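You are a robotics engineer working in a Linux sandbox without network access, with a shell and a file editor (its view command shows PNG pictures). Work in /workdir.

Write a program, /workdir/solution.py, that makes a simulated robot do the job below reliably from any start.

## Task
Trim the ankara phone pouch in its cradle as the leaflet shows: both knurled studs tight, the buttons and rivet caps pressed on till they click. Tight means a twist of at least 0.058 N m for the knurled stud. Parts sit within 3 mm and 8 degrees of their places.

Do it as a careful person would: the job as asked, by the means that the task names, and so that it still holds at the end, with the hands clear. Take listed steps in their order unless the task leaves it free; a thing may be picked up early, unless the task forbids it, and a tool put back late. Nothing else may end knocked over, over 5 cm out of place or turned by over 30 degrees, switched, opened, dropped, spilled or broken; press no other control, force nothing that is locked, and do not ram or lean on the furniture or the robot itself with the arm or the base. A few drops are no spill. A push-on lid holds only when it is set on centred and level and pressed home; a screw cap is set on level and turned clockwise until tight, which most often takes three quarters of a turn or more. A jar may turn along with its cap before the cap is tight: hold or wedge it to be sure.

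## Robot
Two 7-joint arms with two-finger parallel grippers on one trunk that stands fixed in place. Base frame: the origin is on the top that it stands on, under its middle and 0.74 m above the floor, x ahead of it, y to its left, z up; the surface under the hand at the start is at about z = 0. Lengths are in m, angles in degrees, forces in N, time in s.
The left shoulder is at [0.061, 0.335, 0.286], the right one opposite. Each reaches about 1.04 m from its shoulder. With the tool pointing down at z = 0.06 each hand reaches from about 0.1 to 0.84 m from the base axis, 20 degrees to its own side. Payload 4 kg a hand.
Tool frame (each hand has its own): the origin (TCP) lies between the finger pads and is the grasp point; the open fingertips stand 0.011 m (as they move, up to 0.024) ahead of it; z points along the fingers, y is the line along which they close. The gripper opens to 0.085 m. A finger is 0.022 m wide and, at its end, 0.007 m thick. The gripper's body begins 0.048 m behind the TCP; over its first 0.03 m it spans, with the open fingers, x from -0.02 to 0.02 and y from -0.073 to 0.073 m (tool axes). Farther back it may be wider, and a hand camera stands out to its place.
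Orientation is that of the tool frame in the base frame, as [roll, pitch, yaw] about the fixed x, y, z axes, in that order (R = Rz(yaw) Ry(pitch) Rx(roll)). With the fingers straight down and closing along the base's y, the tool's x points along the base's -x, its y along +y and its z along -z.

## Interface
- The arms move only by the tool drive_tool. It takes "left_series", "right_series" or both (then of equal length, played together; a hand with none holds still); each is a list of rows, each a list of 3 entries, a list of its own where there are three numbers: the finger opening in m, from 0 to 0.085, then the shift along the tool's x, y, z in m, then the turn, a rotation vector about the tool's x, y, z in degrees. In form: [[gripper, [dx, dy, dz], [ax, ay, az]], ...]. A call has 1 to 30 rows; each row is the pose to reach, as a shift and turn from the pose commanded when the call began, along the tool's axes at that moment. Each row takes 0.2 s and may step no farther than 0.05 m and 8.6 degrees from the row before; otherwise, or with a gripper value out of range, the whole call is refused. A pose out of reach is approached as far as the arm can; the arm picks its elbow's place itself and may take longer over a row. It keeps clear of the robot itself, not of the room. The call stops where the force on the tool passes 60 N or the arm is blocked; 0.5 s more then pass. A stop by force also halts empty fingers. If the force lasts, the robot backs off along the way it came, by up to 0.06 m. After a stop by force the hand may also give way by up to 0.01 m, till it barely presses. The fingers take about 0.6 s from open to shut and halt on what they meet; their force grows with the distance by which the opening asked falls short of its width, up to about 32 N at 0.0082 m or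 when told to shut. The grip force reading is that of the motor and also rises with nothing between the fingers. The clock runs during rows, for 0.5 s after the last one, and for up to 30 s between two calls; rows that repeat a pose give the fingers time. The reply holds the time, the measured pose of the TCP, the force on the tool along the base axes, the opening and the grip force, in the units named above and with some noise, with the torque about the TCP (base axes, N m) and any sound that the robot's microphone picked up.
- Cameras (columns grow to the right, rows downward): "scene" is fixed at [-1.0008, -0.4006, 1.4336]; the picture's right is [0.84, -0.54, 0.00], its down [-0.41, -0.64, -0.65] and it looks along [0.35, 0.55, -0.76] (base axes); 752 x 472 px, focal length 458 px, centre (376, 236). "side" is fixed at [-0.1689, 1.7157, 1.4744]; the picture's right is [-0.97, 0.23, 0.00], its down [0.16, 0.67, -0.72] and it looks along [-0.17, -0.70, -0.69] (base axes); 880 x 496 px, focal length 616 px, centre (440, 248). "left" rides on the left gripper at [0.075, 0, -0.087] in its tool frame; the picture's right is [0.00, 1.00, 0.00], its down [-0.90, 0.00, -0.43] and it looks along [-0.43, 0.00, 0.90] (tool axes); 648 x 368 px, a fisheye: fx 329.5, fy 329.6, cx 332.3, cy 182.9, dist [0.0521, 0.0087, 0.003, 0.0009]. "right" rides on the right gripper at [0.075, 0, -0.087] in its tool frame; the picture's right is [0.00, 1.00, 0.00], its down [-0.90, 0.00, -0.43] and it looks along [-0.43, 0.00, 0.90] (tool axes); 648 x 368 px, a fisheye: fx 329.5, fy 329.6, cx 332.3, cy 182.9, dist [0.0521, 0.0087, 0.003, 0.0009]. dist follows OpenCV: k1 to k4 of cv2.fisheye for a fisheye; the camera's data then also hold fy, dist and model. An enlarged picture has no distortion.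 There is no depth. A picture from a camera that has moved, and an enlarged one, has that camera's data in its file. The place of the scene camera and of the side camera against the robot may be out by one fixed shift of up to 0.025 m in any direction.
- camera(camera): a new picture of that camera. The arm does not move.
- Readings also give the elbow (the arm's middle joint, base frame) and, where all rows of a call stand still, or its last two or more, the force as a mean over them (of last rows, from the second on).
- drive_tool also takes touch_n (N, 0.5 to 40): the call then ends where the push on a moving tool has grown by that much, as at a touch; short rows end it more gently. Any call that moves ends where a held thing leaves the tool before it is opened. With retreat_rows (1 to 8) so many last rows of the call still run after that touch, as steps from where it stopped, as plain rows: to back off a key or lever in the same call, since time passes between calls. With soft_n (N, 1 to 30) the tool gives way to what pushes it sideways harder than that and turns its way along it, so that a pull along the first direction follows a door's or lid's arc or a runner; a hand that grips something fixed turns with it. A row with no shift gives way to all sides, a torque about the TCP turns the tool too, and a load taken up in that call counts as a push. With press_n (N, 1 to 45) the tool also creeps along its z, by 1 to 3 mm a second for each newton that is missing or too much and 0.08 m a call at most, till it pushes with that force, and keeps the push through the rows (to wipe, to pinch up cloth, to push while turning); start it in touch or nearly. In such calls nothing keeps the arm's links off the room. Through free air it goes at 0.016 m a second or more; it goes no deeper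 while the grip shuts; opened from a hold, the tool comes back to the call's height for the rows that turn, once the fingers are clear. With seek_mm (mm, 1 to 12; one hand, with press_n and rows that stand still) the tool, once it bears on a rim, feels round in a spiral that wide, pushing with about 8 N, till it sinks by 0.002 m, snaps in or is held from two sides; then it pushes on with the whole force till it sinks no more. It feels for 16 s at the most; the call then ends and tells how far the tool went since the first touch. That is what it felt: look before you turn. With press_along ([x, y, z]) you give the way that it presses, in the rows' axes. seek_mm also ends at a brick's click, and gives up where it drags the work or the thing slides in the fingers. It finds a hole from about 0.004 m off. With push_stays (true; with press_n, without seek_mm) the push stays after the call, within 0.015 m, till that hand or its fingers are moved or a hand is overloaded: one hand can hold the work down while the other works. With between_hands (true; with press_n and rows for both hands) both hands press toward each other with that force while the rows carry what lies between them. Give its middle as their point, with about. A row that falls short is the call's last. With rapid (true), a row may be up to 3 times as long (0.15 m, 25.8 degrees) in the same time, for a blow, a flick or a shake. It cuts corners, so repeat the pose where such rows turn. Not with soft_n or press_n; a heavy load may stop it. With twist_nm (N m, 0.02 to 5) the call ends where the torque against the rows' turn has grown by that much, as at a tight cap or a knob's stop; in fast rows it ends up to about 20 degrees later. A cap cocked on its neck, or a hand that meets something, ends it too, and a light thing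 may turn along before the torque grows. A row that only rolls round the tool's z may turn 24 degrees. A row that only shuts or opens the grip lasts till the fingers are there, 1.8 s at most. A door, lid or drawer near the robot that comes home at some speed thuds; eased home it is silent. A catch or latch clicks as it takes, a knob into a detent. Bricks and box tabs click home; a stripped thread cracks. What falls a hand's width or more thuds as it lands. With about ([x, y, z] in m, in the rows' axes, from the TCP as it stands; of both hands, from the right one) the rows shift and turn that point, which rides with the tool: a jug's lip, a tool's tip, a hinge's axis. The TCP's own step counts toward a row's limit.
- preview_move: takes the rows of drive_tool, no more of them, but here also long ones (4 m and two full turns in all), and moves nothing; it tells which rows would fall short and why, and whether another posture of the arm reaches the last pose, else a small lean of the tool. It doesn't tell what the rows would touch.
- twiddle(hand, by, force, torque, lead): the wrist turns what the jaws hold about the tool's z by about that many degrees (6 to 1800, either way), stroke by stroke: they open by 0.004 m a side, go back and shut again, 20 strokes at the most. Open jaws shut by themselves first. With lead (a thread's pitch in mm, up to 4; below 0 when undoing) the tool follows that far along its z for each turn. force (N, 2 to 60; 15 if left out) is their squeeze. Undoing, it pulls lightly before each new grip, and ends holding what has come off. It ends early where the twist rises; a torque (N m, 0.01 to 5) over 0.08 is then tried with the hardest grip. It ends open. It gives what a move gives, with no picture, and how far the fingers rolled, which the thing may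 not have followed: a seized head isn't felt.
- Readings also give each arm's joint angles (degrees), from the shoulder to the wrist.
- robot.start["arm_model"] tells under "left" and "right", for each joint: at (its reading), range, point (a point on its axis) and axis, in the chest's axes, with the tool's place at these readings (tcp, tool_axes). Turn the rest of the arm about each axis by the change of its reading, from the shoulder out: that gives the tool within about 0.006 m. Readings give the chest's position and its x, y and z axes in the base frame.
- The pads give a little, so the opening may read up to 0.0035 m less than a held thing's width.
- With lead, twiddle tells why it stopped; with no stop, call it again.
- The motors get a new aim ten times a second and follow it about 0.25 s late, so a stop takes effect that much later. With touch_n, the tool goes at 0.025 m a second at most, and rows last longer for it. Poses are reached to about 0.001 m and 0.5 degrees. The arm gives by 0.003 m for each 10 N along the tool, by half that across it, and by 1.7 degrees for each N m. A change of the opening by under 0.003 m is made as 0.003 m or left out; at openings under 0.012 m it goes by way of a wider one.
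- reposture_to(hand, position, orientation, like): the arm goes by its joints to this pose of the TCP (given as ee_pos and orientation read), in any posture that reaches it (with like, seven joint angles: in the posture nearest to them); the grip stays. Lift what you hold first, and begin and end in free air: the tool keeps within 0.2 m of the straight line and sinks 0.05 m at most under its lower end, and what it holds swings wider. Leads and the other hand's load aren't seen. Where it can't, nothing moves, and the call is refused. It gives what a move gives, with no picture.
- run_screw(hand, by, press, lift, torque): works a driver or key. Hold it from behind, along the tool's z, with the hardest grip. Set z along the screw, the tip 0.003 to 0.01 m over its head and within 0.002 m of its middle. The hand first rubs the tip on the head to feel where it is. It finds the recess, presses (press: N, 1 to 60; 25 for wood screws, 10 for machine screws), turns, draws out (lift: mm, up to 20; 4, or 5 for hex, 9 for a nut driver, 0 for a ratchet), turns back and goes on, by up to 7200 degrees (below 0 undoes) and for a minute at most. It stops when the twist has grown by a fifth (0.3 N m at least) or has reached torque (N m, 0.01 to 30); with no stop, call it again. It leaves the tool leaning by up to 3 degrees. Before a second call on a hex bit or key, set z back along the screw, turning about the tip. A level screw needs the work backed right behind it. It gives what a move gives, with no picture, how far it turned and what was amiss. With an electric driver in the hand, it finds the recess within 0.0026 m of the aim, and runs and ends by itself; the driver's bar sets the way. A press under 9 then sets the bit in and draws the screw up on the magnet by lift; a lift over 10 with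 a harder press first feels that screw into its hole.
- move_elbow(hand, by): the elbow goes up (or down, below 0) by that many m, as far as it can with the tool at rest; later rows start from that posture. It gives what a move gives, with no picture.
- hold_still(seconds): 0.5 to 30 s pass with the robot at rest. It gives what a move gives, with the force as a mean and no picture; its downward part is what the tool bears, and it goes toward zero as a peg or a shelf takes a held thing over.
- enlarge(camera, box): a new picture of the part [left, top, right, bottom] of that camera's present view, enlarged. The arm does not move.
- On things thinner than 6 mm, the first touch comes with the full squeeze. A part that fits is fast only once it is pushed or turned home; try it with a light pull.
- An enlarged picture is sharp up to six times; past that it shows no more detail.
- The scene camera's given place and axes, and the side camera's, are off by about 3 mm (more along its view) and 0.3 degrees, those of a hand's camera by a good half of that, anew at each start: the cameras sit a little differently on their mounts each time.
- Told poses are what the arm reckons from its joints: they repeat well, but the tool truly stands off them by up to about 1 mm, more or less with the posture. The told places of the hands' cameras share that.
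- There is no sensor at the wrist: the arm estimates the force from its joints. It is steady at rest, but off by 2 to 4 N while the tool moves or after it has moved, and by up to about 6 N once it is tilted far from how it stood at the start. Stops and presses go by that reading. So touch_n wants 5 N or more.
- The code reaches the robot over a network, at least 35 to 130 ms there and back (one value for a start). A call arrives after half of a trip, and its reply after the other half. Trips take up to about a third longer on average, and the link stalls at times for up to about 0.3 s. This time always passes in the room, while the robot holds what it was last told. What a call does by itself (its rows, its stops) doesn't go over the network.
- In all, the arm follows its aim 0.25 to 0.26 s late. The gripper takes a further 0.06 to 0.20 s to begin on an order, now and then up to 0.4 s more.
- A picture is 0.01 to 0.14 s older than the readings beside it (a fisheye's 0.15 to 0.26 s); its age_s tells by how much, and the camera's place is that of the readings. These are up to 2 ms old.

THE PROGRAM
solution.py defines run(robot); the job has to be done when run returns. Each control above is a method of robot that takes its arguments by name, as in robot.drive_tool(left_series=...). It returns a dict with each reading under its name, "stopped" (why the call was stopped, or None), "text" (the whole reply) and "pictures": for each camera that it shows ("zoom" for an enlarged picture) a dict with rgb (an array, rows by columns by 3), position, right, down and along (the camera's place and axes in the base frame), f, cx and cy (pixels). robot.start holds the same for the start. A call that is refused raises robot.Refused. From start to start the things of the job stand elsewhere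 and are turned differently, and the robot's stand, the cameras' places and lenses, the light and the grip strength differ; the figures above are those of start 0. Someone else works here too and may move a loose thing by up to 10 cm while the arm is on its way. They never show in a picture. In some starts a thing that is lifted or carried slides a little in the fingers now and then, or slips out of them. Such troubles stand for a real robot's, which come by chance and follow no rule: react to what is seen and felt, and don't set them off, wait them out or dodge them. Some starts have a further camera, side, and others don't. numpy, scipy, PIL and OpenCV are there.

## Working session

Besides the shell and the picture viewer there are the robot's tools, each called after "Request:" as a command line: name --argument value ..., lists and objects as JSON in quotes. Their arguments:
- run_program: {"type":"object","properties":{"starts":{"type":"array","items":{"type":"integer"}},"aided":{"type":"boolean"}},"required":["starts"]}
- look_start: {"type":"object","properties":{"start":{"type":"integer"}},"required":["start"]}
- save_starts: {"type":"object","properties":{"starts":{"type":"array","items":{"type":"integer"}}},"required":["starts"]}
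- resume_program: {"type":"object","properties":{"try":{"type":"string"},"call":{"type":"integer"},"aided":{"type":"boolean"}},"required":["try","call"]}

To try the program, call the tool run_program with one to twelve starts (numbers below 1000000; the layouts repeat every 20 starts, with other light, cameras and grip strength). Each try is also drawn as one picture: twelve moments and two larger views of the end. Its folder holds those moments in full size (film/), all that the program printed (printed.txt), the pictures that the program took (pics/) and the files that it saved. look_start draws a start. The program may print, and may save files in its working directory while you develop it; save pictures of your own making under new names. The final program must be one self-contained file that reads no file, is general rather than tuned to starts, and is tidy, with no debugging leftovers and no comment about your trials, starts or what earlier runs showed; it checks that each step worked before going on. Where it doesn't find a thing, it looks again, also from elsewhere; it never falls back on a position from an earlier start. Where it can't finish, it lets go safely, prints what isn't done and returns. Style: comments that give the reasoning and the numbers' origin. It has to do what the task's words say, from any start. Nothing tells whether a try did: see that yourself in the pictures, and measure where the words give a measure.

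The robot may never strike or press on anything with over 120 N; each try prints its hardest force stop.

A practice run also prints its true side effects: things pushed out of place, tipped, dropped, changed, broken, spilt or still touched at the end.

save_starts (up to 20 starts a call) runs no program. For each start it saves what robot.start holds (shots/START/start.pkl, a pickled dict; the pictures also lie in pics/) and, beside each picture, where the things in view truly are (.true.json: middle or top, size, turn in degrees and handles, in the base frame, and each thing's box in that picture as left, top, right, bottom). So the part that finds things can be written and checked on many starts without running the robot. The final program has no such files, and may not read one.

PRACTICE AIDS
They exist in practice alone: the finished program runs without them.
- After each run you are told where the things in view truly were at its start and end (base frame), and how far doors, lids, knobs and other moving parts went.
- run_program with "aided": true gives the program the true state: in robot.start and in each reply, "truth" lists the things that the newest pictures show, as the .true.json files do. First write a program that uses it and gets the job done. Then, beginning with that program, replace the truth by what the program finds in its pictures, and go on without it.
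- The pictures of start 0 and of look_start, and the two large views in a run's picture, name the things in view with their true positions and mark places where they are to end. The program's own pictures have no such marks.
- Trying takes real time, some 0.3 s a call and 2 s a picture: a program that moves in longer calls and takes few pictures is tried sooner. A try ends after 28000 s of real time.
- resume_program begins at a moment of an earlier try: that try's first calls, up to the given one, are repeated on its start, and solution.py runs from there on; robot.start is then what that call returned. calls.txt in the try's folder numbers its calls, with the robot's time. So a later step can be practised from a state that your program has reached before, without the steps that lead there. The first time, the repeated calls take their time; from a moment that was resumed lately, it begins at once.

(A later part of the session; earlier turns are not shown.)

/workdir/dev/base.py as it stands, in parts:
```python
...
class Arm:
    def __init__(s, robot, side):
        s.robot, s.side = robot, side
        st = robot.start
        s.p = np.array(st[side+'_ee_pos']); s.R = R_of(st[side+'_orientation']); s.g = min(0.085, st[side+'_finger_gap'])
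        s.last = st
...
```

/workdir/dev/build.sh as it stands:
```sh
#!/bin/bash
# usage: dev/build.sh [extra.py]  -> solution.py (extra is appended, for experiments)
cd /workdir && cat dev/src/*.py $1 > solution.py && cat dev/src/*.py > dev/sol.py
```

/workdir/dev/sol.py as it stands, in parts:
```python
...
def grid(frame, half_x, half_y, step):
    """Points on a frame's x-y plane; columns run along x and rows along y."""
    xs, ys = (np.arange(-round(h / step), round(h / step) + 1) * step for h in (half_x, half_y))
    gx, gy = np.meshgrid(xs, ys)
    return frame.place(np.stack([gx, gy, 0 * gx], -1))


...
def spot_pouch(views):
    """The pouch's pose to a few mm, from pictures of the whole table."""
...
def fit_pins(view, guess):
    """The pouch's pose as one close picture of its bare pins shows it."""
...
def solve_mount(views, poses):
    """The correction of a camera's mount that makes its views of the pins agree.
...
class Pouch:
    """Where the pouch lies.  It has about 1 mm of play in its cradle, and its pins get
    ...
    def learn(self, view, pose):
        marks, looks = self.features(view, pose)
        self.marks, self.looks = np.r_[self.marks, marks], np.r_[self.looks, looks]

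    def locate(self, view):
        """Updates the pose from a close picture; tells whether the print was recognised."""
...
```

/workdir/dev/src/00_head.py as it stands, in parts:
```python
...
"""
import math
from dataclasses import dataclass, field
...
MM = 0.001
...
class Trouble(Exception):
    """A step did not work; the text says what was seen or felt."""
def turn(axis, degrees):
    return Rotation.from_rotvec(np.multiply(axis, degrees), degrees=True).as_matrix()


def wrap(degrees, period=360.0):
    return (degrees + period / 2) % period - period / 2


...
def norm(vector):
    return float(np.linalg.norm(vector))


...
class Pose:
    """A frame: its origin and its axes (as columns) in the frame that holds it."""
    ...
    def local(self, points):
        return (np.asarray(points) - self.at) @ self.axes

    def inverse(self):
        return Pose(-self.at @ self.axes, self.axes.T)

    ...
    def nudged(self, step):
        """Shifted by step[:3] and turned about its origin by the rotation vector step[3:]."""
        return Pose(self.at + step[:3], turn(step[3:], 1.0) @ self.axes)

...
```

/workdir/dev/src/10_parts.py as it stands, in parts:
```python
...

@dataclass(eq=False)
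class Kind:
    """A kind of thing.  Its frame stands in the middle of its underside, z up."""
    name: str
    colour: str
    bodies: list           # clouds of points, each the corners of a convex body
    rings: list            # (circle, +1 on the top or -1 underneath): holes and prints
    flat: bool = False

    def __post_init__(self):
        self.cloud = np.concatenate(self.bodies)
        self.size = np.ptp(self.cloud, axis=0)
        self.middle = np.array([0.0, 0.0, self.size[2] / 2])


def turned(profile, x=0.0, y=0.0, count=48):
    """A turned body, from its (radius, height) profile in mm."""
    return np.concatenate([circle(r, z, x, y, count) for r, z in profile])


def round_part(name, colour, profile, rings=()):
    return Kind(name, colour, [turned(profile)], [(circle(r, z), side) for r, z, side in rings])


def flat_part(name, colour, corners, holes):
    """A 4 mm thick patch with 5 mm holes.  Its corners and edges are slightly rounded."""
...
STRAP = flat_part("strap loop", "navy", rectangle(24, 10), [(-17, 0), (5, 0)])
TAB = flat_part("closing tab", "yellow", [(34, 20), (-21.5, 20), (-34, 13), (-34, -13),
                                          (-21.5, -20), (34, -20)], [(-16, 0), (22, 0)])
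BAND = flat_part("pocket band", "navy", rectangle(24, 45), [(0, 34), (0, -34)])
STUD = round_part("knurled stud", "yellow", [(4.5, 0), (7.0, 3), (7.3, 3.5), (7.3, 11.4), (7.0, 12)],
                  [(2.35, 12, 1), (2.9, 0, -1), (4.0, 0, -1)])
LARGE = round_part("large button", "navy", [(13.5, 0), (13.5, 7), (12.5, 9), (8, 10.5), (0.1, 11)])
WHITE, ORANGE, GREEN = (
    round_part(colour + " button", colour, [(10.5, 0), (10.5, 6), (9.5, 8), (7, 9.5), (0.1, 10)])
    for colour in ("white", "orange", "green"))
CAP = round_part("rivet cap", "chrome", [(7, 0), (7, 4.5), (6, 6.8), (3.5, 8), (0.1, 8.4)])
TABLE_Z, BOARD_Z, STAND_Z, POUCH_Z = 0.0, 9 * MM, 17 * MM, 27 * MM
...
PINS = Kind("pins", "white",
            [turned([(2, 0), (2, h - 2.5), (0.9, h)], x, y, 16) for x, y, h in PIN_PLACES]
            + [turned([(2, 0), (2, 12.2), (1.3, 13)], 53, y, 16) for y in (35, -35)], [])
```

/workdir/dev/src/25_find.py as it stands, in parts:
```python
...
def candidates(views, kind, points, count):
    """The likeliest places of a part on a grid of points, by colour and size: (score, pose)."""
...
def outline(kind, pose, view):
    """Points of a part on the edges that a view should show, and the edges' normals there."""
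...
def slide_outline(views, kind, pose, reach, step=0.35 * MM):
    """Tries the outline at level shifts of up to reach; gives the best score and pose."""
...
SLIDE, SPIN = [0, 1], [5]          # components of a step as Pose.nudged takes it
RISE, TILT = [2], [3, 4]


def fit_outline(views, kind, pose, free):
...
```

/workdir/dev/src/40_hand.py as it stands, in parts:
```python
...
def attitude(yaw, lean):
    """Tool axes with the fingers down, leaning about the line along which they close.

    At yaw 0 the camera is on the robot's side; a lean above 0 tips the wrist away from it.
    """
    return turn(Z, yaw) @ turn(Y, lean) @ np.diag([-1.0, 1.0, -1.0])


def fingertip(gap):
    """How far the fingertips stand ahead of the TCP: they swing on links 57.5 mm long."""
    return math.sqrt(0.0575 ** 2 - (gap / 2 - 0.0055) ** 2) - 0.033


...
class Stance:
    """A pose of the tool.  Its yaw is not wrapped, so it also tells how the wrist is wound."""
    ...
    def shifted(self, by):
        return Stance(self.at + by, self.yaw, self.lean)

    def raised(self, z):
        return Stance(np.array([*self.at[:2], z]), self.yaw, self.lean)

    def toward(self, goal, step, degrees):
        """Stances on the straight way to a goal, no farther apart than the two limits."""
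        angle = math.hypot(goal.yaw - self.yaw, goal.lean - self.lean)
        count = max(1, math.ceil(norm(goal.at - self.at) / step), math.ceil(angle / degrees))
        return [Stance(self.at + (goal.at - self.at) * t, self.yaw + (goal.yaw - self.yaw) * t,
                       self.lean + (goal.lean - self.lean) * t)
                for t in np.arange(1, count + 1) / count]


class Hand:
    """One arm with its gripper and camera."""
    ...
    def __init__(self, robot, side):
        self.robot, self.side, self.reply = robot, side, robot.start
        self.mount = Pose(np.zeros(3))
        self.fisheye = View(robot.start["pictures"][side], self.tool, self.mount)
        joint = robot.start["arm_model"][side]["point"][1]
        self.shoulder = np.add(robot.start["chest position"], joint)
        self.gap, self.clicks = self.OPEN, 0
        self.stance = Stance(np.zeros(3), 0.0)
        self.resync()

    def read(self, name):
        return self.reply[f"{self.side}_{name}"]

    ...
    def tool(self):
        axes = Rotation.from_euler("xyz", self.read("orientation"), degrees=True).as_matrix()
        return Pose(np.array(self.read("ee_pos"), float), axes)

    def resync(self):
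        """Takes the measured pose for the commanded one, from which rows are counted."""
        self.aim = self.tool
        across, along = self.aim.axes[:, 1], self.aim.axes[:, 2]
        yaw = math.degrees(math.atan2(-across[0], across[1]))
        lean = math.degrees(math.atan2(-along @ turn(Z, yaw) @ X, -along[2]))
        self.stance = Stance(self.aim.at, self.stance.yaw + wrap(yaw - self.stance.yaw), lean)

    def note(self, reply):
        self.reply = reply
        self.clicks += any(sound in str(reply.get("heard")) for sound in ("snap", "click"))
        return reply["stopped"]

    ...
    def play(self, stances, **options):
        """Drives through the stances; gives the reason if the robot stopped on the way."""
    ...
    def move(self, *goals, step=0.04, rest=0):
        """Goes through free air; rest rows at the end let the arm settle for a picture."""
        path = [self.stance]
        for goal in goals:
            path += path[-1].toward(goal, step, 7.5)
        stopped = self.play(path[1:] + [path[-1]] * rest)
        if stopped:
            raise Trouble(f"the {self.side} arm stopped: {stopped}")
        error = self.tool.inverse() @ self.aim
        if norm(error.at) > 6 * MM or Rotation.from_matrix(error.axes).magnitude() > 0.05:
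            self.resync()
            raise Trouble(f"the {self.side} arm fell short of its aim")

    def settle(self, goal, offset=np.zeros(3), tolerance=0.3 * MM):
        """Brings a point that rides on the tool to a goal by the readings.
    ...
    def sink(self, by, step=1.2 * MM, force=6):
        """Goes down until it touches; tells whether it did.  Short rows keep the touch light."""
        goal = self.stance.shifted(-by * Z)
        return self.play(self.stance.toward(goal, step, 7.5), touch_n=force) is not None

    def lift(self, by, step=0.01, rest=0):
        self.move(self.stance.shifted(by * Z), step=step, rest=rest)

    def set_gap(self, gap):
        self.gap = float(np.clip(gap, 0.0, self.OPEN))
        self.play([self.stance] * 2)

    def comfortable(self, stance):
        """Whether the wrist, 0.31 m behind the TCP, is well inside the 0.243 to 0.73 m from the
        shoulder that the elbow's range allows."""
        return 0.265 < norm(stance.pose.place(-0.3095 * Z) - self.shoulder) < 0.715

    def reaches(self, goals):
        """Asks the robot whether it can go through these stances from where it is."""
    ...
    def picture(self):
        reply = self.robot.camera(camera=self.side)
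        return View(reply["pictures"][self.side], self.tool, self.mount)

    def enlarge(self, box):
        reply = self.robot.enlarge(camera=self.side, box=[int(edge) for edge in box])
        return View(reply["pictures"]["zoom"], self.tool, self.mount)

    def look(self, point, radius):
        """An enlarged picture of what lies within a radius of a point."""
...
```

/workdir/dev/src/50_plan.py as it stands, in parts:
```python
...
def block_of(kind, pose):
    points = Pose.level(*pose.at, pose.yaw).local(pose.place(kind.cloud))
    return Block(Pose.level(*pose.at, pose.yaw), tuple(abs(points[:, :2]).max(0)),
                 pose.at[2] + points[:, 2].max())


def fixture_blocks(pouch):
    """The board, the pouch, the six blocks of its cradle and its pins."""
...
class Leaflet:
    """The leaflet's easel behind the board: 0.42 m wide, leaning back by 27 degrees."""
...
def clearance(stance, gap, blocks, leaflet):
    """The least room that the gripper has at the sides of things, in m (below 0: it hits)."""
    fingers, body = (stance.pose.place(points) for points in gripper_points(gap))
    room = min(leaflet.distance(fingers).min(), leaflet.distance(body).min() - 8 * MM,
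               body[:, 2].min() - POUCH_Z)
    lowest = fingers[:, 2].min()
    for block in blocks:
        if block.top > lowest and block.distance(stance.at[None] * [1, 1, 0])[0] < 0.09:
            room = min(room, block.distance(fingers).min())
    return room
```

```bash
cd /workdir && grep -n "twiddle" runs/009_start0/calls.txt | tail -2 | cut -c1-260; python3 - <<'E'
s=open('/workdir/dev/src/25_find.py').read()
s+='''

def attitudes(kind, yaw):
    """The ways that a part may lie, given the rough yaw of its outline."""
    if kind.flat:
        return [turn(Z, yaw + end + off) for end in (0, 180) for off in (-3, -1.5, 0, 1.5, 3)]
    if kind is STUD:
        return [np.eye(3), turn(Y, 180)] + [turn(Z, a) @ turn(Y, 90) for a in range(0, 360, 15)]
    return [np.eye(3)]


def resting(kind, axes, x, y, level):
    """The pose of a part that rests on a level with its middle over (x, y)."""
    middle = axes @ kind.middle
    return Pose(np.array([x - middle[0], y - middle[1], level - (kind.cloud @ axes[2]).min()]), axes)


def underside(kind, pose):
    return float(pose.place(kind.cloud)[:, 2].min())


def measure(views, kind, near):
    """A loose part's pose from close views of two sides, or None if it is not near there."""
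    view = views[-1]
    spots = candidates([view], kind, grid(Pose(near), 0.06, 0.06, MM), 3)
    for score, spot in sorted(spots, key=lambda s: norm(s[1].at - near)):
        if score < 0.2 or norm(spot.at - near) > 0.04:
            continue
        ray, tries = spot.at - view.camera.at, []
        for level in (TABLE_Z, BOARD_Z, STAND_Z, POUCH_Z, POUCH_Z + 4 * MM):
            x, y, _ = view.camera.at + ray * (level + kind.middle[2] - view.camera.at[2]) / ray[2]
            tries += [slide_outline(views, kind, resting(kind, axes, x, y, level), 5 * MM, 0.5 * MM)
                      for axes in attitudes(kind, spot.yaw)]
        fits = []
        for _, pose in sorted(tries, key=lambda t: -t[0])[:5]:
            spin = SPIN if kind.flat or abs(pose.axes[2, 2]) < 0.5 else []
            pose = slide_outline(views, kind, pose, MM, 0.25 * MM)[1]
            fits.append(fit_outline(views, kind, pose, SLIDE + spin))
        share, pose = max(fits, key=lambda fit: fit[0])
        if share > SEEN:
            return pose
    return None
'''
s=s.replace('''RISE, TILT = [2], [3, 4]
''','''RISE, TILT = [2], [3, 4]
SEEN = 0.4                         # an outline with this share on edges is the part's
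''')
open('/workdir/dev/src/25_find.py','w').write(s)

s=open('/workdir/dev/src/10_parts.py').read()
s+='''

@dataclass(eq=False)
class Place:
    """Where a part belongs.  All in mm: its seat in the pouch's frame, the height of its
    tallest pin above the seat, and how high it rests there before it is fastened."""
    kind: Kind
    seat: tuple
    pin: float
    loose: float = 0.0

    def on(self, pouch):
        return pouch @ Pose.level(*np.multiply(self.seat, MM))


LEAFLET_STEPS = [
    Place(STRAP, (48, 35, 0), 13), Place(STRAP, (48, -35, 0), 13),
    Place(STUD, (53, 35, 4), 9, 4.7), Place(STUD, (53, -35, 4), 9, 4.7),
    Place(TAB, (54, 0, 0), 10.2),
    Place(LARGE, (38, 0, 4), 6.2, 1.2),
    Place(WHITE, (-9, 31, 0), 6.2, 1.2), Place(ORANGE, (-9, 0, 0), 6.2, 1.2),
    Place(GREEN, (-9, -31, 0), 6.2, 1.2),
    Place(BAND, (-58, 0, 0), 9.7),
    Place(CAP, (-58, 34, 4), 5.7, 1.5), Place(CAP, (-58, -34, 4), 5.7, 1.5)]
'''
open('/workdir/dev/src/10_parts.py','w').write(s)

s=open('/workdir/dev/src/40_hand.py').read()
s=s.replace('''        for goal in goals:
            path += path[-1].toward(goal, step, 7.5)
        stopped = self.play(path[1:] + [path[-1]] * rest)
''','''        for goal in goals:
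            if goal is goals[-1] or not goal.near(path[-1], 3 * MM, 0.1):
                path += path[-1].toward(goal, step, 7.5)
        stopped = self.play(path[1:] + [path[-1]] * rest)
''').replace('''    def toward(self''','''    def near(self, other, distance, degrees):
        return (norm(self.at - other.at) < distance
                and math.hypot(self.yaw - other.yaw, self.lean - other.lean) < degrees)

    def toward(self''').replace('''        self.gap, self.clicks = self.OPEN, 0
''','''        self.gap, self.clicks = self.OPEN, 0
        # The last joint turns 175 degrees either way, round about these yaws over the board.
        self.easy_yaw = -130.0 if side == "right" else -170.0
''').replace('''    def set_gap(self''','''    def push(self, force, seconds, **options):
        """Presses along the fingers.  The aim ends up 0.3 mm deeper than the tool for each N."""
        self.play([self.stance] * round(seconds / 0.2), press_n=force, **options)
        self.stance = Stance(self.tool.at - 0.3 * MM * force * Z, self.stance.yaw, self.stance.lean)
        self.aim = self.stance.pose

    def back_off(self, by):
        """Rises out of a contact, and counts from where the tool then is."""
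        goal = self.stance.raised(self.tool.at[2] + by)
        self.play(self.stance.toward(goal, 0.008, 7.5) + [goal])
        self.stance = Stance(self.tool.at, self.stance.yaw, self.stance.lean)
        self.aim = self.stance.pose

    def set_gap(self''')
open('/workdir/dev/src/40_hand.py','w').write(s)

s=open('/workdir/dev/src/50_plan.py').read()
s=s.replace('body[:, 2].min() - POUCH_Z)','body[:, 2].min() - 0.04)')
s+='''

MARGIN = 4 * MM                    # between each open finger and the part


def grip_width(kind):
    """Straps are held across, the tab by its ends and the band across: only so do the fingers
    find room between the parts that are on the pouch by then."""
    return kind.size[1] if kind is STRAP else kind.size[0]


def grip_yaws(kind, pose, hand):
    """Yaws of the hand at which the fingers close on a part the right way."""
    if not kind.flat:
        first, step = pose.yaw, 15
    else:
        first, step = pose.yaw + (0 if kind is STRAP else 90), 180
    yaws = hand.easy_yaw + wrap(first - hand.easy_yaw, step) + step * np.arange(-12, 13)
    return [float(yaw) for yaw in yaws if abs(yaw - hand.easy_yaw) < 150]


def grip_stance(kind, pose, yaw, lean, aside=0.0):
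    """Where the tool stands to hold a part, its middle by aside off the fingers' middle."""
    bottom = underside(kind, pose)
    floor = BOARD_Z if abs(bottom - STAND_Z) < 2 * MM else bottom
    # The fingertips go down to the part's underside (a stud's knurl begins 3 mm up), but
    # their lower corner, 11 mm off the middle, stays 1.2 mm over what lies beneath.
    corner = 11 * MM * abs(math.sin(math.radians(lean)))
    tip_z = max(bottom + (2 * MM if kind is STUD else 0.0), floor + corner + 1.2 * MM)
    # The straps' D-rings are wider than the leather: hold the leather 3 mm away from them.
    middle = pose.place(kind.middle - (3 * MM * X if kind is STRAP else 0.0))
    axes = attitude(yaw, lean)
    tips = middle + axes[:, 2] * (tip_z - middle[2]) / axes[2, 2] + aside * turn(Z, yaw) @ X
    return Stance(tips - axes[:, 2] * fingertip(grip_width(kind)), yaw, lean)


def carrying(held, target, yaw, lean):
    """The stance at which a part, held so in the tool's frame, stands at a target."""
    return Stance(target.at - attitude(yaw, lean) @ held.at, yaw, lean)


def facing(point, yaw, lean, distance):
    """The stance that has a point in the middle of the picture, this far ahead of the TCP."""
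    ahead = [0.075 - 0.478 * (distance + 0.087), 0.0, distance]
    return Stance(point - attitude(yaw, lean) @ ahead, yaw, lean)


@dataclass
class Plan:
    cost: float
    hand: Hand
    pick: Stance
    drop: Stance
    aside: float
'''
open('/workdir/dev/src/50_plan.py','w').write(s)
E
cat > dev/src/60_job.py <<'E'


# --------------------------------------------------------------------------------- job

class Job:
    CARRY_Z = 0.09     # of the TCP: a held part then clears a stud on its post by 15 mm

    def __init__(self, robot):
        self.robot = robot
        self.right, self.left = Hand(robot, "right"), Hand(robot, "left")
        self.pouch = self.leaflet = None
        self.loose = {}        # kind -> likely poses of loose parts, best first
        self.mounted = []      # places whose part is on its pin

    # ---- getting about

    def route(self, start, goal):
        """Waypoints to a goal, over the parts.  The camera stands out 0.1 m, so the wrist turns
        only in a lane between the robot's trunk and the leaflet."""
        if start.near(goal, 0.075, 10):
            top = max(start.at[2], goal.at[2])
            return [start.raised(top), goal.raised(top), goal]
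        far = self.leaflet.foot.at[0] - 0.135 if self.leaflet else 0.38
        ends = [s.raised(max(s.at[2], self.CARRY_Z)) for s in (start, goal)]
        lane = [s.shifted((np.clip(s.at[0], 0.22, far) - s.at[0]) * X) for s in ends]
        return [ends[0], *lane, ends[1], goal]

    def travel(self, hand, goal, step=0.04, rest=2):
        self.clear_way_for(hand)
        hand.move(*self.route(hand.stance, goal), step=step, rest=rest)

    def park(self, hand):
        y = -0.3 if hand is self.right else 0.62
        if abs(hand.stance.at[1] - y) > 0.01 or hand.stance.at[2] < 0.25:
            yaw = np.clip(hand.stance.yaw, hand.easy_yaw - 60, hand.easy_yaw + 60)
            hand.move(*self.route(hand.stance, Stance(np.array([0.35, y, 0.3]), yaw)))

    def clear_way_for(self, hand):
        self.park(self.left if hand is self.right else self.right)

    def vantage(self, hand, point, yaws, distance):
        """A stance in reach, as upright as may be, from which a hand sees a point."""
        for lean in (0, 8, -8, 16, -16):
            for yaw in yaws:
                stance = facing(point, yaw, lean, distance)
                if hand.comfortable(stance) and hand.reaches(self.route(hand.stance, stance)):
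                    return stance
        return None

    # ---- looking round

    def overview(self, hand, x, y, leans):
        """Wide pictures from 0.3 m up, steep and slanting, each also enlarged in two halves."""
        views = []
        self.clear_way_for(hand)
        hand.gap = hand.OPEN
        for lean in leans:
            stance = Stance(np.array([x, y, 0.3]), 0.0, lean)
            if hand.reaches(self.route(hand.stance, stance)):
                self.travel(hand, stance)
                views += [hand.picture(), hand.enlarge([40, 0, 340, 230]),
                          hand.enlarge([324, 0, 624, 230])]
        return views

    def find_pouch(self):
        views = [hand.fisheye for hand in (self.right, self.left)]
        for y in (0.08, -0.15, 0.2):
            views += self.overview(self.right, 0.33, y, (22, -8))
            pose = spot_pouch([view for view in views if view.dist is not None])
            if pose:
                self.pouch = Pouch(pose)
                return views[2:]
        raise Trouble("the pouch is not to be seen")

    def survey(self, views=None):
        """Looks over the table within reach and lists where parts seem to be."""
        x, y = self.pouch.pose.at[:2]
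        views = views or self.overview(self.right, x + 0.03, min(y - 0.07, 0.15), (22, -8))
        views += self.overview(self.right, x + 0.03, y - 0.31, (-8, 22))
        views += self.overview(self.left, x + 0.06, max(y + 0.33, 0.5), (22, 0))
        self.leaflet = self.leaflet or Leaflet([v for v in views if v.dist is not None], self.pouch.pose)
        for kind in {place.kind for place in LEAFLET_STEPS if place not in self.mounted}:
            # A level of 11 mm cuts a stud on the table or on the board; the rest lie higher.
            level = Pose.level(x + 0.06, y - 0.06, 11 * MM if kind is STUD else 21 * MM)
            points = grid(level, 0.3, 0.48, 3 * MM if kind.flat else 1.5 * MM)
            self.loose[kind] = [(score, pose) for score, pose in candidates(views, kind, points, 12)
                                if self.may_be_loose(kind, pose.at)][:5]

    def may_be_loose(self, kind, point):
        """Rules out the leaflet's own pictures and the parts that are already on the pouch."""
        x, y, _ = self.leaflet.foot.local(point)
        return not (x > -4 * MM and abs(y) < 0.225 + 0.3 * x) and not any(
            place.kind.colour == kind.colour
            and block_of(place.kind, place.on(self.pouch.pose)).distance(point[None] * [1, 1, 0]) < 4 * MM
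            for place in self.mounted)

    def calibrate(self, hand):
        """Corrects a hand camera's mount on the bare pins, and learns the pouch's print."""
        views, poses = [], []
        self.clear_way_for(hand)
        hand.gap = hand.OPEN
        middle = self.pouch.pose.place([9 * MM, 0, 0])
        for distance in (0.12, 0.14):
            for yaw in (0, -90, -180) if hand is self.right else (-90, -180, -270):
                stance = self.vantage(hand, middle, [yaw, yaw - 30, yaw + 30], distance)
                if stance:
                    self.travel(hand, stance, rest=4)
                    view = hand.look(middle, 0.09)
                    share, pose = fit_pins(view, self.pouch.pose)
                    if share > SEEN:
                        views.append(view)
                        poses.append(pose)
            if len(views) >= 3:
                mount, pose, misfit = solve_mount(views, poses)
                if misfit < 0.5 * MM:
                    hand.mount, self.pouch.pose = mount, pose
                    for view in views:
                        self.pouch.learn(view, fit_outline([view], PINS, pose, SLIDE + RISE + SPIN)[1])
                    return
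        raise Trouble(f"the {hand.side} camera does not make out the pins")

    def relocate(self, hand, point):
        """Finds the pouch anew round a point, in the frame of this hand as it stands."""
        for radius in (0.06, 0.09):
            view = hand.look(point, radius)
            if self.pouch.locate(view):
                return view
        raise Trouble("the pouch's print is not recognised")

    # ---- choosing a grip

    def obstacles(self, but):
        """The fixture, the mounted parts and the loose ones, except the one at a point."""
        blocks = fixture_blocks(self.pouch.pose)
        blocks += [block_of(place.kind, place.on(self.pouch.pose)) for place in self.mounted]
        for kind, spots in self.loose.items():
            left = sum(place.kind is kind and place not in self.mounted for place in LEAFLET_STEPS)
            blocks += [block_of(kind, pose.shifted(-4 * MM * Z)) for _, pose in spots[:left]
                       if norm((pose.at - but)[:2]) > 14 * MM]
        return blocks

    def plan(self, place, pose, hands):
        """The best way in reach to take a part from a pose to its place: with room for the
        fingers at both ends, and as upright as the arm can do it."""
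        kind, target = place.kind, place.on(self.pouch.pose)
        gap, blocks = grip_width(kind) + 2 * MARGIN, self.obstacles(pose.place(kind.middle))

        def cost(hand, stance, wanted):
            if not all(hand.comfortable(s) for s in (stance, stance.shifted(0.07 * Z))):
                return math.inf
            short = max(0.0, wanted - clearance(stance, gap, blocks, self.leaflet)) / MM
            return short + 0.3 * short ** 2 + ((stance.yaw - hand.easy_yaw) / 130) ** 4

        plans = []
        for hand, lean, aside in itertools.product(hands, (0, 6, -6, 12, -12, 18, -18, 25, -25),
                                                   (0.0,) if kind.flat else (0.0, 4 * MM, -4 * MM)):
            base = (abs(lean) + 2 * (lean < 0)) / 4 + abs(aside) / (3 * MM)
            if plans and base > min(plan.cost for plan in plans) + 5:
                continue
            ends = {}
            for yaw in grip_yaws(kind, pose, hand):
                pick = grip_stance(kind, pose, yaw, lean, aside)
                pick_cost, held = cost(hand, pick, 5 * MM), pick.pose.inverse() @ pose
                for end in grip_yaws(kind, target, hand):
                    turned_by = end - yaw - (target.yaw - pose.yaw)
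                    if pick_cost > 60 or (kind in (STRAP, TAB) and abs(wrap(turned_by)) > 90):
                        continue
                    drop = carrying(held, target, end, lean)
                    if end not in ends or kind.flat:
                        ends[end] = cost(hand, drop.shifted(max(place.loose, 1.5) * MM * Z), 3 * MM)
                    plans.append(Plan(base + pick_cost + ends[end] + abs(end - yaw) / 300,
                                      hand, pick, drop, aside))
        for plan in sorted(plans, key=lambda plan: plan.cost)[:25]:
            if plan.cost < 60 and plan.hand.reaches(self.route(plan.hand.stance, plan.pick)
                                                    + self.route(plan.pick, plan.drop)):
                return plan
        return None

    # ---- taking a part

    def inspect(self, place, guess):
        """Measures a part close up; gives its pose and the plan for it, or None."""
        kind, hands = place.kind, (self.right, self.left)
        rough = Pose(guess.at - kind.middle, guess.axes)
        plan = self.plan(place, rough, hands) or self.plan(place, rough @ Pose.level(0, 0, 0, 180), hands)
        if not plan:
            return None
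        hand = plan.hand
        hand.gap = hand.OPEN
        above = plan.pick.shifted(0.07 * Z)
        sideways = [above.shifted(d * above.pose.axes[:, 1]) for d in (0.06, -0.06)]
        beside = max(sideways, key=lambda s: (clearance(s, hand.OPEN, [], self.leaflet) > 0.01,
                                              hand.comfortable(s), s.at[0]))
        views = []
        for stance in (beside, above):
            self.travel(hand, stance, rest=3)
            views.append(hand.look(guess.at, 0.022 + 0.55 * kind.size.max()))
        pose = measure(views, kind, guess.at)
        return pose and (pose, hand)

    def find(self, place):
        """A loose part for a place, and the hand that measured it."""
        kind = place.kind
        for _ in range(3):
            while self.loose.get(kind):
                found = self.inspect(place, self.loose[kind].pop(0)[1])
                if found:
                    return found
            self.survey()
        raise Trouble(f"no {kind.name} is to be seen")

    def refit(self, hand, kind, pose, reach):
        """A part's pose in a new picture, from a good guess; None if it is not there."""
        view = hand.look(pose.place(kind.middle), 0.55 * kind.size.max() + reach + 3 * MM)
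        spin = SPIN if kind.flat else []
        tries = [slide_outline([view], kind, pose.nudged(np.r_[np.zeros(5), off]), reach)
                 for off in ((-3, -1.5, 0, 1.5, 3) if spin else (0,))]
        share, pose = fit_outline([view], kind, max(tries, key=lambda t: t[0])[1], SLIDE + spin)
        return pose if share > 0.8 * SEEN else None

    def grip(self, hand, kind, pose, plan):
        """Grips a part and gives its pose in the tool's frame."""
        width = grip_width(kind)
        hand.gap = width + 2 * MARGIN
        height = kind.size[2] + 8 * MM
        self.travel(hand, plan.pick.shifted(height * Z), rest=3)
        seen = self.refit(hand, kind, pose, 3 * MM)
        if not seen:
            raise Trouble(f"the {kind.name} is no longer where it was")
        stance = grip_stance(kind, seen, plan.pick.yaw + wrap(seen.yaw - pose.yaw), plan.pick.lean,
                             plan.aside)
        hand.move(stance.shifted(height * Z))
        hand.settle(stance.at + height * Z, tolerance=0.6 * MM)
        if hand.sink(height, step=3 * MM, force=8):
            raise Trouble(f"the fingers met something beside the {kind.name}")
        hand.settle(stance.at, tolerance=0.5 * MM)
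        # 5 mm short of the width squeezes with about 27 N, which marks none of the parts.
        hand.set_gap(width - 5 * MM)
        self.check_hold(hand, kind)
        # The closing fingers centre the part between them.
        held = hand.tool.inverse() @ seen
        held.at[1] -= held.place(kind.middle)[1]
        seen = self.refit(hand, kind, hand.tool @ held, 1.5 * MM)
        return hand.tool.inverse() @ seen if seen else held

    def check_hold(self, hand, kind):
        if not -4 * MM < hand.read("finger_gap") - grip_width(kind) < 3 * MM:
            raise Trouble(f"the {kind.name} is not in the fingers")

    # ---- setting it on its pins

    def set_down(self, hand, place, held, drop):
        """Carries a held part to its place and lowers it until it sits on its pins."""
        kind = place.kind
        hover = (place.pin + 4) * MM
        hand.lift(0.012, step=0.004)
        self.travel(hand, drop.shifted(hover * Z), step=0.025, rest=3)
        for _ in range(4):
            self.check_hold(hand, kind)
            self.relocate(hand, place.on(self.pouch.pose).at)
            seen = self.refit(hand, kind, hand.tool @ held, 2.5 * MM) or hand.tool @ held
            held, target = hand.tool.inverse() @ seen, place.on(self.pouch.pose)
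            askew = wrap(target.yaw - seen.yaw, 180) if kind.flat else 0.0
            hand.move(Stance(hand.stance.at + target.at - seen.at + (hover - 2 * MM) * Z,
                             hand.stance.yaw + askew, hand.stance.lean), rest=1)
            hand.settle(target.at + (hover - 2 * MM) * Z, held.at)
            hand.sink(hover + (1 - place.loose) * MM)
            if self.on_pins(hand, place, held):
                return
            hand.back_off(hover + target.at[2] - (hand.tool @ held).at[2])
        raise Trouble(f"the {kind.name} does not go onto its pin")

    def on_pins(self, hand, place, held):
        """A part that missed stands on the tips, 4 mm or more higher than one that went on."""
        height = (hand.tool @ held).at[2] - place.on(self.pouch.pose).at[2]
        return height < (place.loose + 2.4) * MM

    def let_go(self, hand, kind):
        hand.set_gap(grip_width(kind) + 1.5 * MARGIN)
        hand.back_off(0.02)

    def height_on_pins(self, hand, place):
        """How far above its seat a picture shows a part; None if it does not show it there."""
        kind = place.kind
        self.travel(hand, hand.stance.raised(POUCH_Z + 0.085), rest=3)
        self.relocate(hand, place.on(self.pouch.pose).at)
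        target = place.on(self.pouch.pose)
        view = hand.look(target.place(kind.middle), 0.55 * kind.size.max() + 8 * MM)
        tries = [slide_outline([view], kind, target.shifted(rise * MM * Z), 0.35 * MM)
                 for rise in np.arange(-1, place.pin + 1, 0.5)]
        pose = max(tries, key=lambda t: t[0])[1]
        share, fitted = fit_outline([view], kind, pose, SLIDE + (SPIN if kind.flat else []))
        if share < 0.8 * SEEN:
            return None
        # The part is on the pin's axis, so where the line of sight to it passes that axis.
        sight = fitted.at - view.camera.at
        along = (target.at - view.camera.at)[:2] @ sight[:2] / (sight[:2] @ sight[:2])
        return view.camera.at[2] + along * sight[2] - target.at[2]

    # ---- fastening

    def upright_over(self, place, hand, gap, height, yaws):
        """Brings fingertips, straight down, a height over a seat; with this hand if it can."""
        seat = place.on(self.pouch.pose).at
        for hand in (hand, self.right, self.left):
            for yaw in yaws(hand):
                stance = Stance(seat + (height + fingertip(gap)) * Z, yaw)
                if hand.comfortable(stance) and hand.reaches(
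                        self.route(hand.stance, stance) + [stance.shifted(-0.012 * Z)]):
                    hand.gap = gap
                    self.travel(hand, stance, rest=3)
                    self.relocate(hand, seat)
                    return hand
        raise Trouble(f"no hand reaches straight down on the {place.kind.name}")

    def press_home(self, hand, place):
        """Presses a button or cap with the shut fingertips until it clicks.  The grip alone
        could not: a part slides in it at about 27 N."""
        height = place.kind.size[2] + 7 * MM
        hand = self.upright_over(place, hand, 0.0, height, lambda hand: [
            hand.stance.yaw, hand.easy_yaw, hand.easy_yaw - 60, hand.easy_yaw + 60])
        for _ in range(3):
            heard = hand.clicks
            hand.settle(place.on(self.pouch.pose).at + (height + fingertip(0.0)) * Z, tolerance=0.5 * MM)
            hand.sink(10 * MM)
            for force in (25, 45):
                if hand.clicks == heard:
                    hand.push(force, 1.4)
            hand.back_off(8 * MM)
            if hand.clicks > heard:
                return hand
        raise Trouble(f"the {place.kind.name} does not click")

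    def screw_home(self, place):
        """Runs a stud down its post and tightens it."""
        width = grip_width(STUD)
        hand = self.upright_over(place, self.right, width + 2 * MARGIN, 0.022, lambda hand: [-10.0])
        # At 5 mm over the strap the fingertips hold the knurl all the way down, and they pass
        # over the strap's own pin and D-ring.
        axis = place.on(self.pouch.pose).at + (5 * MM + fingertip(width)) * Z
        hand.settle(axis + 0.017 * Z)
        if hand.sink(0.017, step=3 * MM, force=8):
            raise Trouble("the fingers met something beside the stud")
        # The thread's 4.7 mm at a pitch of 0.7 mm are 2400 degrees.  Long strokes with a light
        # grip do most of them; twiddle, which feels the twist, does the rest.
        for _ in range(8):
            hand.settle(axis)
            start = hand.stance
            end = Stance(start.at - 0.5 * MM * Z, start.yaw - 240)
            hand.set_gap(width - 3.5 * MM)
            hand.play([Stance(start.at, start.yaw - 23.5 * k) for k in range(1, 11)])
            hand.set_gap(width + 1.5 * MARGIN)
            hand.play([Stance(start.at, start.yaw - 23.5 * k) for k in range(9, -1, -1)])
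        hand.move(Stance(hand.stance.at, -90.0))
        stops = 0
        for _ in range(8):
            hand.set_gap(width + 1.5 * MARGIN)
            hand.settle(axis)
            hand.set_gap(width - 3.5 * MM)
            hand.note(self.robot.twiddle(hand=hand.side, by=540, force=20, torque=0.11, lead=0.7))
            hand.resync()
            hand.gap = hand.read("finger_gap")
            hand.move(Stance(hand.stance.at, hand.stance.yaw))
            stops = stops + 1 if "rose to the torque" in hand.reply["text"] else 0
            if stops == 2:
                hand.set_gap(width + 2 * MARGIN)
                hand.back_off(0.02)
                return hand
        raise Trouble("the stud does not come tight")

    # ---- the whole

    def mount(self, place):
        kind = place.kind
        pose, hand = self.find(place)
        plan = self.plan(place, pose, [hand])
        if not plan:
            raise Trouble(f"there is no room to grip the {kind.name}")
        held = self.grip(hand, kind, pose, plan)
        heard = hand.clicks
        self.set_down(hand, place, held, plan.drop)
        self.let_go(hand, kind)
        height = self.height_on_pins(hand, place)
        if height is None or height > (place.loose + 2.4) * MM:
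            raise Trouble(f"the {kind.name} is not on its pin")
        self.mounted.append(place)
        if kind is STUD:
            hand = self.screw_home(place)
            self.height_on_pins(hand, place)
        elif not kind.flat and hand.clicks == heard:
            hand = self.press_home(hand, place)
            self.height_on_pins(hand, place)

    def trim(self):
        self.survey(self.find_pouch())
        self.calibrate(self.left)
        self.calibrate(self.right)
        for place in LEAFLET_STEPS:
            try:
                self.mount(place)
            except Trouble as trouble:
                print(place.kind.name, trouble)
                for hand in (self.left, self.right):
                    hand.set_gap(hand.gap + 0.012)
                    hand.back_off(0.03)
        self.park(self.left)
        self.park(self.right)


def run(robot):
    Job(robot).trim()
E
sed -i 's/^import math/import itertools\nimport math/' dev/src/00_head.py
cat > dev/trace.py <<'E'


# ---- development tracing (not part of the final program)
import time as _time, traceback as _tb
_F = open("trace.txt", "w"); _S = dict(n=0, t=0.0, depth=0, truth=[])
def _fmt(v):
    if isinstance(v, Pose):
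        return "P(%.1f,%.1f,%.1f y%.1f t%.1f)" % (*(v.at * 1000), v.yaw, math.degrees(math.acos(np.clip(v.axes[2, 2], -1, 1))))
    if isinstance(v, Stance): return "S(%.1f,%.1f,%.1f y%.0f l%.0f)" % (*(v.at * 1000), v.yaw, v.lean)
    if isinstance(v, Plan): return "Plan(%.1f %s %s %s a%.0f)" % (v.cost, v.hand.side, _fmt(v.pick), _fmt(v.drop), v.aside * 1000)
    if isinstance(v, Hand): return v.side[0].upper()
    if isinstance(v, Kind): return v.name.split()[0]
    if isinstance(v, Place): return v.kind.name.split()[0] + str(v.seat[1])
    if isinstance(v, View): return "V"
    if isinstance(v, np.ndarray): return str(np.round(v * 1000, 1).tolist()) if v.size < 7 else "A"
    if isinstance(v, (float, np.floating)): return "%.4g" % v
    if isinstance(v, (list, tuple)): return "[" + ",".join(_fmt(x) for x in v[:4]) + "]"
    if isinstance(v, Job) or callable(v): return ""
    return str(v)[:40]
def _log(s):
    _F.write("%4d %5.0f %s%s\n" % (_S["n"], _S["t"], " " * _S["depth"], s)); _F.flush()
def _wrap(f, name, extra=None, enter=False):
    def g(*a, **k):
        if enter: _log("> %s %s" % (name, " ".join(_fmt(x) for x in a)))
        _S["depth"] += 1; t0 = _time.process_time()
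        try: r = f(*a, **k)
        except Exception as e:
            _S["depth"] -= 1; _log("!! %s %s: %s" % (name, type(e).__name__, e)); raise
        _S["depth"] -= 1; dt = _time.process_time() - t0
        if not enter or r is not None:
            _log("%s %s -> %s%s%s" % (name, "" if enter else " ".join(_fmt(x) for x in a), _fmt(r), extra(a, r) if extra else "", " cpu%.1f" % dt if dt > 1.5 and not enter else ""))
        return r
    return g
def _truth(a, r):
    ks = [x.kind if isinstance(x, Place) else x for x in a if isinstance(x, (Kind, Place))]
    if not ks: return ""
    key = {"closing": "tab", "pocket": "band"}.get(ks[0].name.split()[0], ks[0].name.split()[0])
    return "  TRUE " + " ".join("%s y%s t%s" % (np.round(np.array(t["centre"]) * 1000).astype(int).tolist(), t["yaw"], t.get("tilt")) for t in _S["truth"] if key in t["name"] and "pouch" not in t["name"]) if _S["truth"] else ""
for _n in ("find_pouch", "survey", "calibrate", "mount", "grip", "set_down", "press_home", "screw_home", "inspect", "tip_over", "recover", "put_aside", "review", "fasten"):
    if hasattr(Job, _n): setattr(Job, _n, _wrap(getattr(Job, _n), _n, None, True))
for _n in ("plan", "refit", "height_on_pins"):
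    if hasattr(Job, _n): setattr(Job, _n, _wrap(getattr(Job, _n), _n, _truth if _n != "plan" else None))
Job.on_pins = _wrap(Job.on_pins, "on_pins", lambda a, r: " h=%.1f F=%s" % (((a[1].tool @ a[3]).at[2] - a[2].on(a[0].pouch.pose).at[2]) * 1000, a[1].read("wrist_force")))
Job.check_hold = _wrap(Job.check_hold, "hold", lambda a, r: " gap %.1f F %.0f" % (a[1].read("finger_gap") * 1000, a[1].read("grasp_force")))
_loc = Pouch.locate
def _locate(s, v):
    r = _loc(s, v); _log("locate %s %s" % (r, _fmt(s.pose))); return r
Pouch.locate = _locate
_fo = fit_outline
def fit_outline(v, k, p, free):
    r = _fo(v, k, p, free); _S.setdefault("q", []).append("%.2f" % r[0]); return r
_log0 = _log
def _log(s):
    q = _S.pop("q", None); _log0(s + (" q=" + ",".join(q[-6:]) if q else ""))
measure = _wrap(measure, "measure", _truth); solve_mount = _wrap(solve_mount, "solve_mount")
_settle = Hand.settle
def _st(s, goal, offset=np.zeros(3), **k):
    n = _S["n"]; _settle(s, goal, offset, **k); e = goal - s.tool.place(offset)
    if norm(e[:2]) > 0.0005 or _S["n"] - n > 2: _log("settle %d calls, left %s" % (_S["n"] - n, _fmt(e)))
Hand.settle = _st
class _Robot:
    def __init__(s, r): s._r, s.start, s.Refused = r, r.start, r.Refused
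    def __getattr__(s, name):
        def call(**k):
            _S["n"] += 1
            r = getattr(s._r, name)(**k); _S["t"] = r.get("t", _S["t"])
            if r.get("truth"): _S["truth"] = r["truth"]
            side = k.get("hand") or ("left" if "left_series" in k else "right")
            if name == "preview_move":
                if "every row is in reach" not in r["text"]: _log("preview: " + r["text"][:130].replace("\n", " "))
            elif name == "twiddle" or r.get("heard") or "press_n" in k or (r.get("stopped") and "touch_n" not in k):
                _log("%s %s z=%s F=%s heard=%s rolled=%s stop=%s" % (name, {x: k[x] for x in k if "series" not in x and x != "hand"}, r.get(side + "_ee_pos"), r.get(side + "_wrist_force"), r.get("heard"), r.get("fingers rolled"), str(r.get("stopped"))[:90]))
            return r
        return call
_run = run
def run(robot):
    try: globals().get("_experiment", _run)(_Robot(robot))
    except Exception: _log(_tb.format_exc()); print(_tb.format_exc()[-600:])
E
dev/build.sh dev/trace.py; cd /tmp && python3 -c "import sys;sys.path.insert(0,'/workdir');import solution"
```

```text
146:146 368.4 s twiddle
149:149 376.5 s twiddle
```

Request:
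run_program --starts '[1]' --aided true

```text
start 1: the program ran to its end; ended at 1098 s after 849 calls; force stops 0; side effects: none; picture: runs/011_start1/film.png
truly, at the start (base frame, m): dotted pocket band middle [0.377, 0.34, 0.019], turned -90.0 degrees; yellow closing tab middle [0.287, -0.041, 0.019], turned -90.0 degrees; strap loop middle [0.362, -0.024, 0.019], turned -90.0 degrees; strap loop middle [0.362, -0.119, 0.019], turned -90.0 degrees; knurled stud middle [0.221, -0.142, 0.015], turned -71.0 degrees; knurled stud middle [0.402, -0.137, 0.015], turned 8.0 degrees; rivet cap middle [0.407, 0.415, 0.021], turned -90.0 degrees; rivet cap middle [0.352, 0.415, 0.021], turned -90.0 degrees; large button middle [0.287, -0.115, 0.023], turned -90.0 degrees; green covered button middle [0.272, 0.36, 0.022], turned -90.0 degrees; orange covered button middle [0.272, 0.415, 0.022], turned -90.0 degrees; white covered button middle [0.272, 0.305, 0.022], turned -90.0 degrees; pouch leaflet middle [0.61, 0.125, 0.133], turned -86.0 degrees; pouch work board middle [0.342, 0.15, 0.01], turned -90.0 degrees; stiffened phone pouch middle [0.302, 0.15, 0.025], turned -90.0 degrees; folded green pouch middle [0.26, 0.75, 0.009], turned -86.0 degrees
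truly, at the end (base frame, m): dotted pocket band middle [0.377, 0.34, 0.019], turned -90.0 degrees; yellow closing tab middle [0.287, -0.041, 0.019], turned -90.0 degrees; strap loop middle [0.339, 0.094, 0.029], turned -90.0 degrees; strap loop middle [0.291, 0.025, 0.017], turned -78.0 degrees; knurled stud middle [0.268, 0.099, 0.037], turned -69.0 degrees; knurled stud middle [0.338, 0.098, 0.037], turned -17.0 degrees; rivet cap middle [0.27, 0.21, 0.037], turned -86.0 degrees; rivet cap middle [0.338, 0.209, 0.035], turned -96.0 degrees; large button middle [0.303, 0.114, 0.037], turned -91.0 degrees; green covered button middle [0.272, 0.36, 0.022], turned -90.0 degrees; orange covered button middle [0.272, 0.415, 0.022], turned -90.0 degrees; white covered button middle [0.335, 0.16, 0.032], turned -90.0 degrees; folded green pouch middle [0.26, 0.75, 0.009], turned -86.0 degrees; folded orange pouch middle [0.16, 0.715, 0.009], turned -96.0 degrees; coiled strap middle [0.06, 0.731, 0.009], turned 90.0 degrees; pink mailer right lid wing middle [0.283, 0.943, 0.002], turned to 0.0 degrees (shut 90.0, open 0.0)
truly, parts that move: pink mailer right lid wing turns from 90 (shut) to 0 (open) degrees: 0 at the start, 0 to 0 on the way, 0 at the end
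strap loop the right arm stopped: stopped in row 12 (right hand): the held thing left the tool; the commanded pose is now the measured one
knurled stud the stud does not come tight
knurled stud the stud does not come tight
closing tab the left arm fell short of its aim
orange button the left arm fell short of its aim
green button the left arm fell short of its aim
pocket band the left arm fell short of its aim
rivet cap no hand reaches straight down on the rivet cap
```

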